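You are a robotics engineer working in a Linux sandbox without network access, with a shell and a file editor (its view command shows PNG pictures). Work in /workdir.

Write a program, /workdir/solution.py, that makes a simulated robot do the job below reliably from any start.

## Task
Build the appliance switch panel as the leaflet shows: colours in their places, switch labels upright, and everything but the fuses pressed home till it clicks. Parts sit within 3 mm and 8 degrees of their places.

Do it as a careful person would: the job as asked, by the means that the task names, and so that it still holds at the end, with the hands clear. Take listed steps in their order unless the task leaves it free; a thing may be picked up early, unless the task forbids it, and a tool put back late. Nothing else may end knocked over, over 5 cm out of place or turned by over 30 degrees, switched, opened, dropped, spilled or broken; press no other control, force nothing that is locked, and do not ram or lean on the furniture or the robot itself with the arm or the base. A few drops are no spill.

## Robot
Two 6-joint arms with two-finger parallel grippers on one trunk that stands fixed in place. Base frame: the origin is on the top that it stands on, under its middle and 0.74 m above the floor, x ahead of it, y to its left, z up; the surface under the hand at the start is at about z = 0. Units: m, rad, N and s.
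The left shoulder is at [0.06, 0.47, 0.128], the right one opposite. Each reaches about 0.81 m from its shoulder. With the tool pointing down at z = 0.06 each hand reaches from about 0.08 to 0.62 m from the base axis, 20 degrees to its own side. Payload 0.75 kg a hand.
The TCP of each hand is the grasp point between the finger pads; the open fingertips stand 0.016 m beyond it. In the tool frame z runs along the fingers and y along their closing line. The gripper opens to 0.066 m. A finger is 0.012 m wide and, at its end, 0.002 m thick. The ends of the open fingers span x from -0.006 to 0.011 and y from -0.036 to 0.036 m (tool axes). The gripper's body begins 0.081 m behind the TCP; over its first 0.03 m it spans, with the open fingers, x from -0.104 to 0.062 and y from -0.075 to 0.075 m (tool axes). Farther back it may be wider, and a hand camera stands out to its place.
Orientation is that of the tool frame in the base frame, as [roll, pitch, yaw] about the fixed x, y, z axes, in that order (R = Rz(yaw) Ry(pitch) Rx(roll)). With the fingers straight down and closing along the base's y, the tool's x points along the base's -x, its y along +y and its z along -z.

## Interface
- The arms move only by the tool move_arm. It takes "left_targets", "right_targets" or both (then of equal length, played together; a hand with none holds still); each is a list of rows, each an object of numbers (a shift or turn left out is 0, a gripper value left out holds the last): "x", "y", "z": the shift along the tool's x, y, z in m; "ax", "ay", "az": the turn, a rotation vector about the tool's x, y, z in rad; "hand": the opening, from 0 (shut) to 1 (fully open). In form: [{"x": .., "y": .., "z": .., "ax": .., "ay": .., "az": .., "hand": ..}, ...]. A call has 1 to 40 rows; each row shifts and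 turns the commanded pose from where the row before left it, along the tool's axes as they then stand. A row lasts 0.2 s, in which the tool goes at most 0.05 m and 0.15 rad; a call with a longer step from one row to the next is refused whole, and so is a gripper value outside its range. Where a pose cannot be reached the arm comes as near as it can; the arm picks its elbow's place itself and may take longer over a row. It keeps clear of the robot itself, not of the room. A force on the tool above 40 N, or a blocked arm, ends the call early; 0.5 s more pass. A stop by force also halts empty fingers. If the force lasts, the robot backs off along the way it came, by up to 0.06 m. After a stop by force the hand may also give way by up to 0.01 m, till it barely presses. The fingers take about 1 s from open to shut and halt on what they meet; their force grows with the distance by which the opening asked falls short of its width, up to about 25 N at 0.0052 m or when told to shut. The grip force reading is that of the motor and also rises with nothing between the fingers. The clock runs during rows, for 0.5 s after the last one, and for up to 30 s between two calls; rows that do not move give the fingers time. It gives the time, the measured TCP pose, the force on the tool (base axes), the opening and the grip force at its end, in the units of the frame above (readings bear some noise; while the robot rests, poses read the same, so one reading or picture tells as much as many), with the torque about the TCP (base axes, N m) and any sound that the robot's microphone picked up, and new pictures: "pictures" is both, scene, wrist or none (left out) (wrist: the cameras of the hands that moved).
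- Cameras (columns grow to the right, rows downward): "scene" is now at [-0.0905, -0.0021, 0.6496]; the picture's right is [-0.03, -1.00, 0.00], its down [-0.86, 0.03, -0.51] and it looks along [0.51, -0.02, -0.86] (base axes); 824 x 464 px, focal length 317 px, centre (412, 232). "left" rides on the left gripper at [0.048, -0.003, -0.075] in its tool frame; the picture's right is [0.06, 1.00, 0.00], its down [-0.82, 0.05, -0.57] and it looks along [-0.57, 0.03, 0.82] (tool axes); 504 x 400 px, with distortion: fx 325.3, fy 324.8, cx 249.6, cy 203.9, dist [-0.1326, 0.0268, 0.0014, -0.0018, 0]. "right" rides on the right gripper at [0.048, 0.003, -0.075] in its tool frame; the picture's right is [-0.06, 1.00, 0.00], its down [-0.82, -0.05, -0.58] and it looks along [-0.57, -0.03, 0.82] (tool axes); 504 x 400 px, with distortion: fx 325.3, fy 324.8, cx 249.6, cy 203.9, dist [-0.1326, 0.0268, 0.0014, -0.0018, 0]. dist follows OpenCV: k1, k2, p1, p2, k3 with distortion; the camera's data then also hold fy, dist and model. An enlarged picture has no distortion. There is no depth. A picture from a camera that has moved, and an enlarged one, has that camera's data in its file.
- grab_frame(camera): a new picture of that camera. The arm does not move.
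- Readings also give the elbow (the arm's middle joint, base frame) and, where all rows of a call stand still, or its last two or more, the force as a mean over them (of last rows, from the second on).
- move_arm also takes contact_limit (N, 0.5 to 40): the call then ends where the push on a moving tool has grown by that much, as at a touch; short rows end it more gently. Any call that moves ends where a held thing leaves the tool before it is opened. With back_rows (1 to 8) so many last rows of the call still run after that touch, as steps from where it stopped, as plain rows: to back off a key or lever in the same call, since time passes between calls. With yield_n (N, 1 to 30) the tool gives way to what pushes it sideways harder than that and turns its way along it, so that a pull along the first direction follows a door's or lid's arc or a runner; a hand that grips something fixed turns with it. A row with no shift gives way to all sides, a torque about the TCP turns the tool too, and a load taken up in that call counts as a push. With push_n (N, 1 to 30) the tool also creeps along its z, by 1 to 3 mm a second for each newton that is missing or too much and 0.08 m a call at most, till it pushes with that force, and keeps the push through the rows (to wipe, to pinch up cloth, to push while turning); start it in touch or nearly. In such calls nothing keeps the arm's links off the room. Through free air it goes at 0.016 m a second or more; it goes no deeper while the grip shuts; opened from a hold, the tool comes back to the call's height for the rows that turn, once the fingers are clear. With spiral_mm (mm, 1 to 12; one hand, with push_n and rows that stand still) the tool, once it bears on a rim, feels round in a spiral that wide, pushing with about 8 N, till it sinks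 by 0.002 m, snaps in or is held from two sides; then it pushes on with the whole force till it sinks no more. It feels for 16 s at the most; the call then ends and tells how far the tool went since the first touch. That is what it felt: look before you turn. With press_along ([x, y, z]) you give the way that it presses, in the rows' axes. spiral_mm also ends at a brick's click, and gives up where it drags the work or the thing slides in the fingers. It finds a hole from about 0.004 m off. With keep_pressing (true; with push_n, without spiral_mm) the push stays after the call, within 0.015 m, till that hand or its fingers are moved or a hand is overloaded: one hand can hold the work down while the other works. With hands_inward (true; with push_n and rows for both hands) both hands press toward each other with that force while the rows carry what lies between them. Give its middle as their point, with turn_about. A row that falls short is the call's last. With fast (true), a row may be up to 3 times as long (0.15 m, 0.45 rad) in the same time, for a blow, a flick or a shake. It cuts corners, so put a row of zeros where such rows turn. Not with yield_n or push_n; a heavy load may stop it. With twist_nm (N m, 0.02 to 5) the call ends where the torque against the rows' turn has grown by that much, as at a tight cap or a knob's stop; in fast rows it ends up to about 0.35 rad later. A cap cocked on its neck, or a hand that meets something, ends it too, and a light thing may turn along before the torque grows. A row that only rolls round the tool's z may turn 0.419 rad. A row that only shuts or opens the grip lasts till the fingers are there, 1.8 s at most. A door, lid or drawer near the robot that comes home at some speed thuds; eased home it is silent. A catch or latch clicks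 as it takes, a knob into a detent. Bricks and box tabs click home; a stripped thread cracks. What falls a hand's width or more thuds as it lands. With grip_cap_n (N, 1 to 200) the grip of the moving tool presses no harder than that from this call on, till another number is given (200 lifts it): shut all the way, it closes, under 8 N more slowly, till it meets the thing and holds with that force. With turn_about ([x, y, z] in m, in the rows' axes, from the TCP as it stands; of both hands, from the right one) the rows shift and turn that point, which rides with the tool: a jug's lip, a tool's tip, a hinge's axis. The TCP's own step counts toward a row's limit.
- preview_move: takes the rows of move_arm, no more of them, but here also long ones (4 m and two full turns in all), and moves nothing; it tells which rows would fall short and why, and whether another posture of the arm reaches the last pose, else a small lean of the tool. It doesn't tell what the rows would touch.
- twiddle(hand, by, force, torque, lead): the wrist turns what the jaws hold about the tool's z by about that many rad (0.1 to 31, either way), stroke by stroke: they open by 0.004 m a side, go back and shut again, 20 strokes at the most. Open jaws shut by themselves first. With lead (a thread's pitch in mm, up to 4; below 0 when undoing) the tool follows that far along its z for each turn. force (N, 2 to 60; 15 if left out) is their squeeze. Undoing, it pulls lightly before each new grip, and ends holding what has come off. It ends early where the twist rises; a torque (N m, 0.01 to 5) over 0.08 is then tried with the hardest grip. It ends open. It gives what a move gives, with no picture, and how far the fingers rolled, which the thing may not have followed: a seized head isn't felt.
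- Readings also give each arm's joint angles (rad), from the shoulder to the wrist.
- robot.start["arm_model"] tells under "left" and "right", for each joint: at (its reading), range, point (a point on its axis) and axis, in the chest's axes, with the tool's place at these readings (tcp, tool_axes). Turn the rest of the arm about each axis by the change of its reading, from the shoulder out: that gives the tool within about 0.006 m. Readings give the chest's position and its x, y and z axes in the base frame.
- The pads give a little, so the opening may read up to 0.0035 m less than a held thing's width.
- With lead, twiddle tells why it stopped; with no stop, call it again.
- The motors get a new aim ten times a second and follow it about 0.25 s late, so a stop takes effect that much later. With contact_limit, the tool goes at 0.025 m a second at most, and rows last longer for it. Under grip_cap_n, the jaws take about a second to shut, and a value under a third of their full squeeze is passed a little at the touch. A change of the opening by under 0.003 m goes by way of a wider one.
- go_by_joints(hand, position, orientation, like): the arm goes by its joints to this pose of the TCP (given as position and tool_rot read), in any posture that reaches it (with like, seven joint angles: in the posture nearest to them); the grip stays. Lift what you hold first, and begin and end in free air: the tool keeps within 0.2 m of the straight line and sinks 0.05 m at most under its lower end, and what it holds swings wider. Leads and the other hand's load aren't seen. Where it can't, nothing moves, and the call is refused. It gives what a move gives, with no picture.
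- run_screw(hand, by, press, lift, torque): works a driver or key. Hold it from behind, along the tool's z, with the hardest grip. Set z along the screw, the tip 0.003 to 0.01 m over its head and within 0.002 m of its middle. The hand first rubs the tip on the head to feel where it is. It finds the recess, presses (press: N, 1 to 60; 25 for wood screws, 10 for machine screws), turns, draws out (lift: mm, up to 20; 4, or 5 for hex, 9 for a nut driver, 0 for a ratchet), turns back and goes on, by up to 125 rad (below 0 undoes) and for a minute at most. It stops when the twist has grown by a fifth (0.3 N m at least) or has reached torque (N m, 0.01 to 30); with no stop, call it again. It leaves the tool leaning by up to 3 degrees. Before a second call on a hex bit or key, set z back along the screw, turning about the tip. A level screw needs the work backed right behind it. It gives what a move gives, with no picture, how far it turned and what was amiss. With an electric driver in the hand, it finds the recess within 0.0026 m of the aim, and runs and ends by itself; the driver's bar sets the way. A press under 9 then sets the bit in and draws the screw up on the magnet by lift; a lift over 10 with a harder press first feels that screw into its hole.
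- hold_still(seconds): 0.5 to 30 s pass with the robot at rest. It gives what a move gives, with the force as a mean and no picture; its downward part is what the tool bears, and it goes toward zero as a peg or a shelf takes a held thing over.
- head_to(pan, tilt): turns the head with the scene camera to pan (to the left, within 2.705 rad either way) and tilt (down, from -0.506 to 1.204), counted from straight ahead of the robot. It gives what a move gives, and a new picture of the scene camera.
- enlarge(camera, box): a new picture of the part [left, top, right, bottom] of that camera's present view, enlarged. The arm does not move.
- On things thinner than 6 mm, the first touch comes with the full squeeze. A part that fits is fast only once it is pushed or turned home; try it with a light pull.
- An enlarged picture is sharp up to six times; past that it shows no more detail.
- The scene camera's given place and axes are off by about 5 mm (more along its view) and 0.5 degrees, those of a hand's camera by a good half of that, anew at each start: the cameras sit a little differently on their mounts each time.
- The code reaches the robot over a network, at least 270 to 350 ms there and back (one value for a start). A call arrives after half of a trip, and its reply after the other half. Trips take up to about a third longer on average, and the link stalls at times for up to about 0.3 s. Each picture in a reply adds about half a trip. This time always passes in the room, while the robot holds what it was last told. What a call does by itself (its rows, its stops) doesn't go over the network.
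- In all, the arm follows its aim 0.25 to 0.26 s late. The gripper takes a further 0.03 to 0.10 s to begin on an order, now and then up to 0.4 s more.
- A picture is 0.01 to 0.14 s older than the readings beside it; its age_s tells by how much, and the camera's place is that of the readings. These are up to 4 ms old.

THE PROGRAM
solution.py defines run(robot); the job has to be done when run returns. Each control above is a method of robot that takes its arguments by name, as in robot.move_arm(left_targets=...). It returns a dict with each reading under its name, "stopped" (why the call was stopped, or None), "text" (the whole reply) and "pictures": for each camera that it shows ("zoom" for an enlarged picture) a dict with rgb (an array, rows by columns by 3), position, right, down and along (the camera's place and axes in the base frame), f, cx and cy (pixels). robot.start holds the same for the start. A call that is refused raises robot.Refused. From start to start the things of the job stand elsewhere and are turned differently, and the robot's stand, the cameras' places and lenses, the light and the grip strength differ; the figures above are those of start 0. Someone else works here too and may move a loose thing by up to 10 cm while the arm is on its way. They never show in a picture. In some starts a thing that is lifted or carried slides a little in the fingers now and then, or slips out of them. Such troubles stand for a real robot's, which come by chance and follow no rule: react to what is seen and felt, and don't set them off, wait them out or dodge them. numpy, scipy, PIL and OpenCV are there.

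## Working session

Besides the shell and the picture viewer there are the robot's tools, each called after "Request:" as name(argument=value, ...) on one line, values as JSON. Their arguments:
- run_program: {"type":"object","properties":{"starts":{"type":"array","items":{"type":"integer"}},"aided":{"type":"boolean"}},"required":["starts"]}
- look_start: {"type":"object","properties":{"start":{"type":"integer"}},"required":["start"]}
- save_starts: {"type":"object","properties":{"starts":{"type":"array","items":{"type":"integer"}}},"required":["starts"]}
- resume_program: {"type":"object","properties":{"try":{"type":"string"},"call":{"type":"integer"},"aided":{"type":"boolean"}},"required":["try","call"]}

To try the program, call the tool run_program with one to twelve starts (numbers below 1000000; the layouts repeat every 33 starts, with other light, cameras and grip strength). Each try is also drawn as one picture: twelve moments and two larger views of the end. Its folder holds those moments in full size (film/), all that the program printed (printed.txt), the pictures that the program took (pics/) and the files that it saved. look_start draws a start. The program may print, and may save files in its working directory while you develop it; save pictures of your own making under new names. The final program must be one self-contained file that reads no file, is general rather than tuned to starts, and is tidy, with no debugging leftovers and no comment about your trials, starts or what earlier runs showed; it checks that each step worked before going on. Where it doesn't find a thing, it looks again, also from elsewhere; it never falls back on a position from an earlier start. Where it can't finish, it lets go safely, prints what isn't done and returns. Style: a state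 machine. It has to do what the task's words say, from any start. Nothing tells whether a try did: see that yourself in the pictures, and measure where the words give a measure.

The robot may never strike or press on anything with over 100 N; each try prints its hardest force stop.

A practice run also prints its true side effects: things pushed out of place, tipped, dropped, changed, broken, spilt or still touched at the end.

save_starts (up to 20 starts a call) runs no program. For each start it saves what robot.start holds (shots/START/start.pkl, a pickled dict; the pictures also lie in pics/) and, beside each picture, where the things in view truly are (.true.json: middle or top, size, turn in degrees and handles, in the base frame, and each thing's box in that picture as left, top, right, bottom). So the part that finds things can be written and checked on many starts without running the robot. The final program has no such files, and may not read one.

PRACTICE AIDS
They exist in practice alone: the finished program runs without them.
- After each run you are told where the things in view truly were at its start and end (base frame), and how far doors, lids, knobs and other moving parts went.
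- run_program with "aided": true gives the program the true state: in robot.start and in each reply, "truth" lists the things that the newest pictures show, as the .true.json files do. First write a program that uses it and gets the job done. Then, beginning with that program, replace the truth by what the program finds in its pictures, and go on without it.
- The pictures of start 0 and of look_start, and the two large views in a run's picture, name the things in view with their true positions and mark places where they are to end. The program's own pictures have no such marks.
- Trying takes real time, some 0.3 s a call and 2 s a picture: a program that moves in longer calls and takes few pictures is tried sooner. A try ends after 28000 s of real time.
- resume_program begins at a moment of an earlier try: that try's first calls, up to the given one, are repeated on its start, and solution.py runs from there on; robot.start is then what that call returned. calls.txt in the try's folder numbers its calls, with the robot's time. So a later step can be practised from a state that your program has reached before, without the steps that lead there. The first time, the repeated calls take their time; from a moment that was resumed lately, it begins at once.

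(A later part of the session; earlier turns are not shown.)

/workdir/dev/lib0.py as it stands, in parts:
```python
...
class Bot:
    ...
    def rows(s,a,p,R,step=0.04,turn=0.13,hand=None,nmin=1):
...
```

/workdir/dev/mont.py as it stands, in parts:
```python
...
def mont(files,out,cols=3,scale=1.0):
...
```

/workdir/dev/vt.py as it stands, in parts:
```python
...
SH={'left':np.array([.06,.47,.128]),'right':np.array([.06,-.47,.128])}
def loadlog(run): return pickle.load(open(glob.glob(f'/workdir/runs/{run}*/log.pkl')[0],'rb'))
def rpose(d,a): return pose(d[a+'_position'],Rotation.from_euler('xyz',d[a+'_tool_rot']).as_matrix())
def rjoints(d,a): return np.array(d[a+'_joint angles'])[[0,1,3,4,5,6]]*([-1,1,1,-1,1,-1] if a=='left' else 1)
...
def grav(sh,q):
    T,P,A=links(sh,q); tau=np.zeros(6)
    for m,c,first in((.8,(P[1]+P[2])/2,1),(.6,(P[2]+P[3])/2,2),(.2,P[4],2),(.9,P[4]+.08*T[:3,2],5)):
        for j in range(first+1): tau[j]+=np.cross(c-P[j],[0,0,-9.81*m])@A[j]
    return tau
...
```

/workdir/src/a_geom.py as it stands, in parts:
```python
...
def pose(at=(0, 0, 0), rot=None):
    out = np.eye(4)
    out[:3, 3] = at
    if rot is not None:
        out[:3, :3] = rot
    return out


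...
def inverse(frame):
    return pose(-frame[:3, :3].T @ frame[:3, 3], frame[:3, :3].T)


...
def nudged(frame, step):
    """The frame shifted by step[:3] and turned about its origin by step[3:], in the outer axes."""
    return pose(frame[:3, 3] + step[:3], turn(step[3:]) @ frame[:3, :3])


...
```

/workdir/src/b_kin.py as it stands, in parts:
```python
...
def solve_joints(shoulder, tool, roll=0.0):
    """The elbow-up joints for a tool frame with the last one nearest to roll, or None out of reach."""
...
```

```bash
cd /workdir && cat dev/mont.py && ls runs/003_start0/pics | grep png | tr '\n' ' '; echo; ls runs/004_start0/pics | grep png | tr '\n' ' '; cat dev/t1.py | head -30
```

```text
import sys,glob
from PIL import Image, ImageDraw
def mont(files,out,cols=3,scale=1.0):
    ims=[Image.open(f).convert('RGB') for f in files]
    w=int(max(i.size[0] for i in ims)*scale);h=int(max(i.size[1] for i in ims)*scale)
    W=Image.new('RGB',(w*cols,h*((len(ims)+cols-1)//cols)))
    for k,(im,f) in enumerate(zip(ims,files)):
        if scale!=1: im=im.resize((int(im.size[0]*scale),int(im.size[1]*scale)),Image.LANCZOS)
        ImageDraw.Draw(im).text((3,3),f.split('/')[-1],fill=(255,255,0))
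        W.paste(im,((k%cols)*w,(k//cols)*h))
    W.save(out)
if __name__=='__main__':
    run=sys.argv[1]; cols=int(sys.argv[2]); sc=float(sys.argv[3])
    d=glob.glob(f'/workdir/runs/{run}*')[0]
    fs=[]
    for a in sys.argv[4:]:
        fs+=sorted(glob.glob(f'{d}/pics/{int(a):03d}_*.png')) if a.isdigit() else sorted(glob.glob(f'{d}/{a}'))
    mont(fs,'/workdir/dev/m.png',cols,sc)
000_left.png 000_right.png 000_scene.png 001_left.png 001_right.png 001_scene.png 002_scene.png 003_zoom.png 004_zoom.png 005_zoom.png 006_zoom.png 007_zoom.png 008_scene.png 009_zoom.png 010_zoom.png 011_zoom.png 
000_left.png 000_right.png 000_scene.png 002_right.png 003_zoom.png 004_zoom.png 007_right.png 008_zoom.png 009_right.png 010_zoom.png 011_right.png 013_zoom.png 014_right.png 015_zoom.png 016_right.png 018_zoom.png 019_right.png 020_zoom.png 021_right.png 023_zoom.png 024_right.png 025_zoom.png 029_right.png 031_zoom.png 032_right.png 033_zoom.png 034_right.png 036_zoom.png 037_right.png 038_zoom.png 039_right.png 041_zoom.png 042_right.png 043_zoom.png 046_left.png 047_zoom.png 048_left.png 049_zoom.png 051_left.png 052_zoom.png 053_left.png 055_zoom.png 056_left.png 057_zoom.png 058_left.png 060_zoom.png 061_left.png 062_zoom.png def run(robot):
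    b=Bot(robot)
    t=time.time()
    b.go('left',[0.3,0.35,0.2],toolR(0))
    # leaflet with right camera
    b.go('right',[0.50,-0.08,0.16],toolR(0,35),pic='wrist')
    b.zoom('right',[0,0,504,400])
    b.zoom('right',[126,100,378,300])
    b.go('right',[0.35,-0.1,0.2],toolR(0,0))
    # housing
    for p,y,ti in [([0.33,0,0.14],0,-20),([0.33,0,0.14],0,0),([0.33,0,0.14],45,0),([0.33,0,0.14],90,0),([0.33,0,0.14],90,15),([0.33,0.02,0.12],90,25),([0.33,-0.04,0.14],135,0),([0.33,-0.04,0.14],180,0)]:
        b.go('right',p,toolR(y,ti),pic='wrist',still=2)
        b.zoom('right',[0,0,504,400])
    b.go('right',[0.33,-0.1,0.2],toolR(90,0))
    b.go('right',[0.3,-0.3,0.2],toolR(0,0))
    # right side parts
    for p,y,ti in [([0.312,-0.306,0.08],0,-20),([0.279,-0.433,0.07],0,0),([0.279,-0.433,0.07],0,25),([0.211,-0.407,0.07],0,0),([0.211,-0.407,0.05],0,25),([0.549,-0.241,0.08],0,0)]:
        b.go('right',p,toolR(y,ti),pic='wrist',still=2)
        b.zoom('right',[168,133,336,267])
    b.go('right',[0.3,-0.3,0.2],toolR(0,0))
    for p,y,ti in [([0.365,0.235,0.08],0,-20),([0.285,0.235,0.08],0,-20),([0.302,0.408,0.07],0,-20),([0.302,0.408,0.07],0,30),([0.369,0.443,0.08],-67,-20),([0.369,0.443,0.07],-67,30),([0.369,0.443,0.07],23,30)]:
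        b.go('left',p,toolR(y,ti),pic='wrist',still=2)
        b.zoom('left',[168,133,336,267])
    print('real',time.time()-t)
    b.save()
```

View /workdir/dev/m0.png

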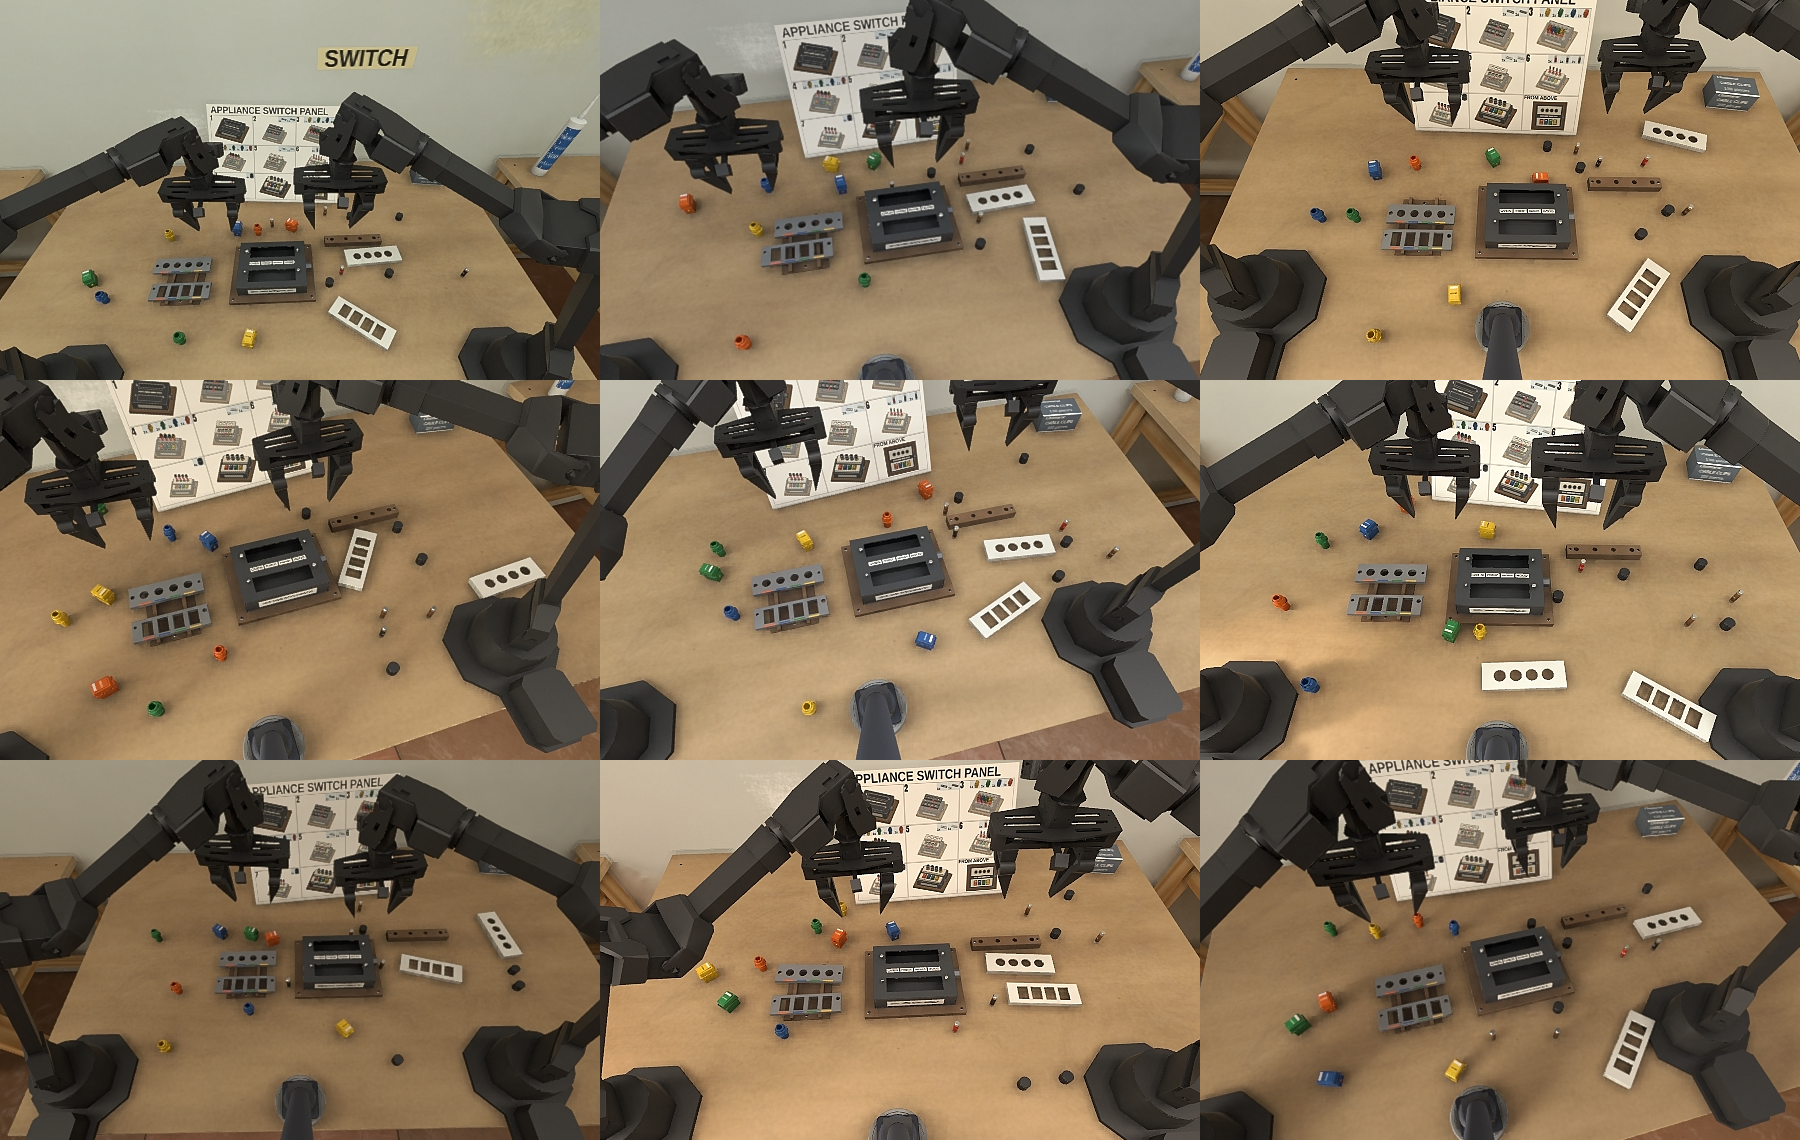

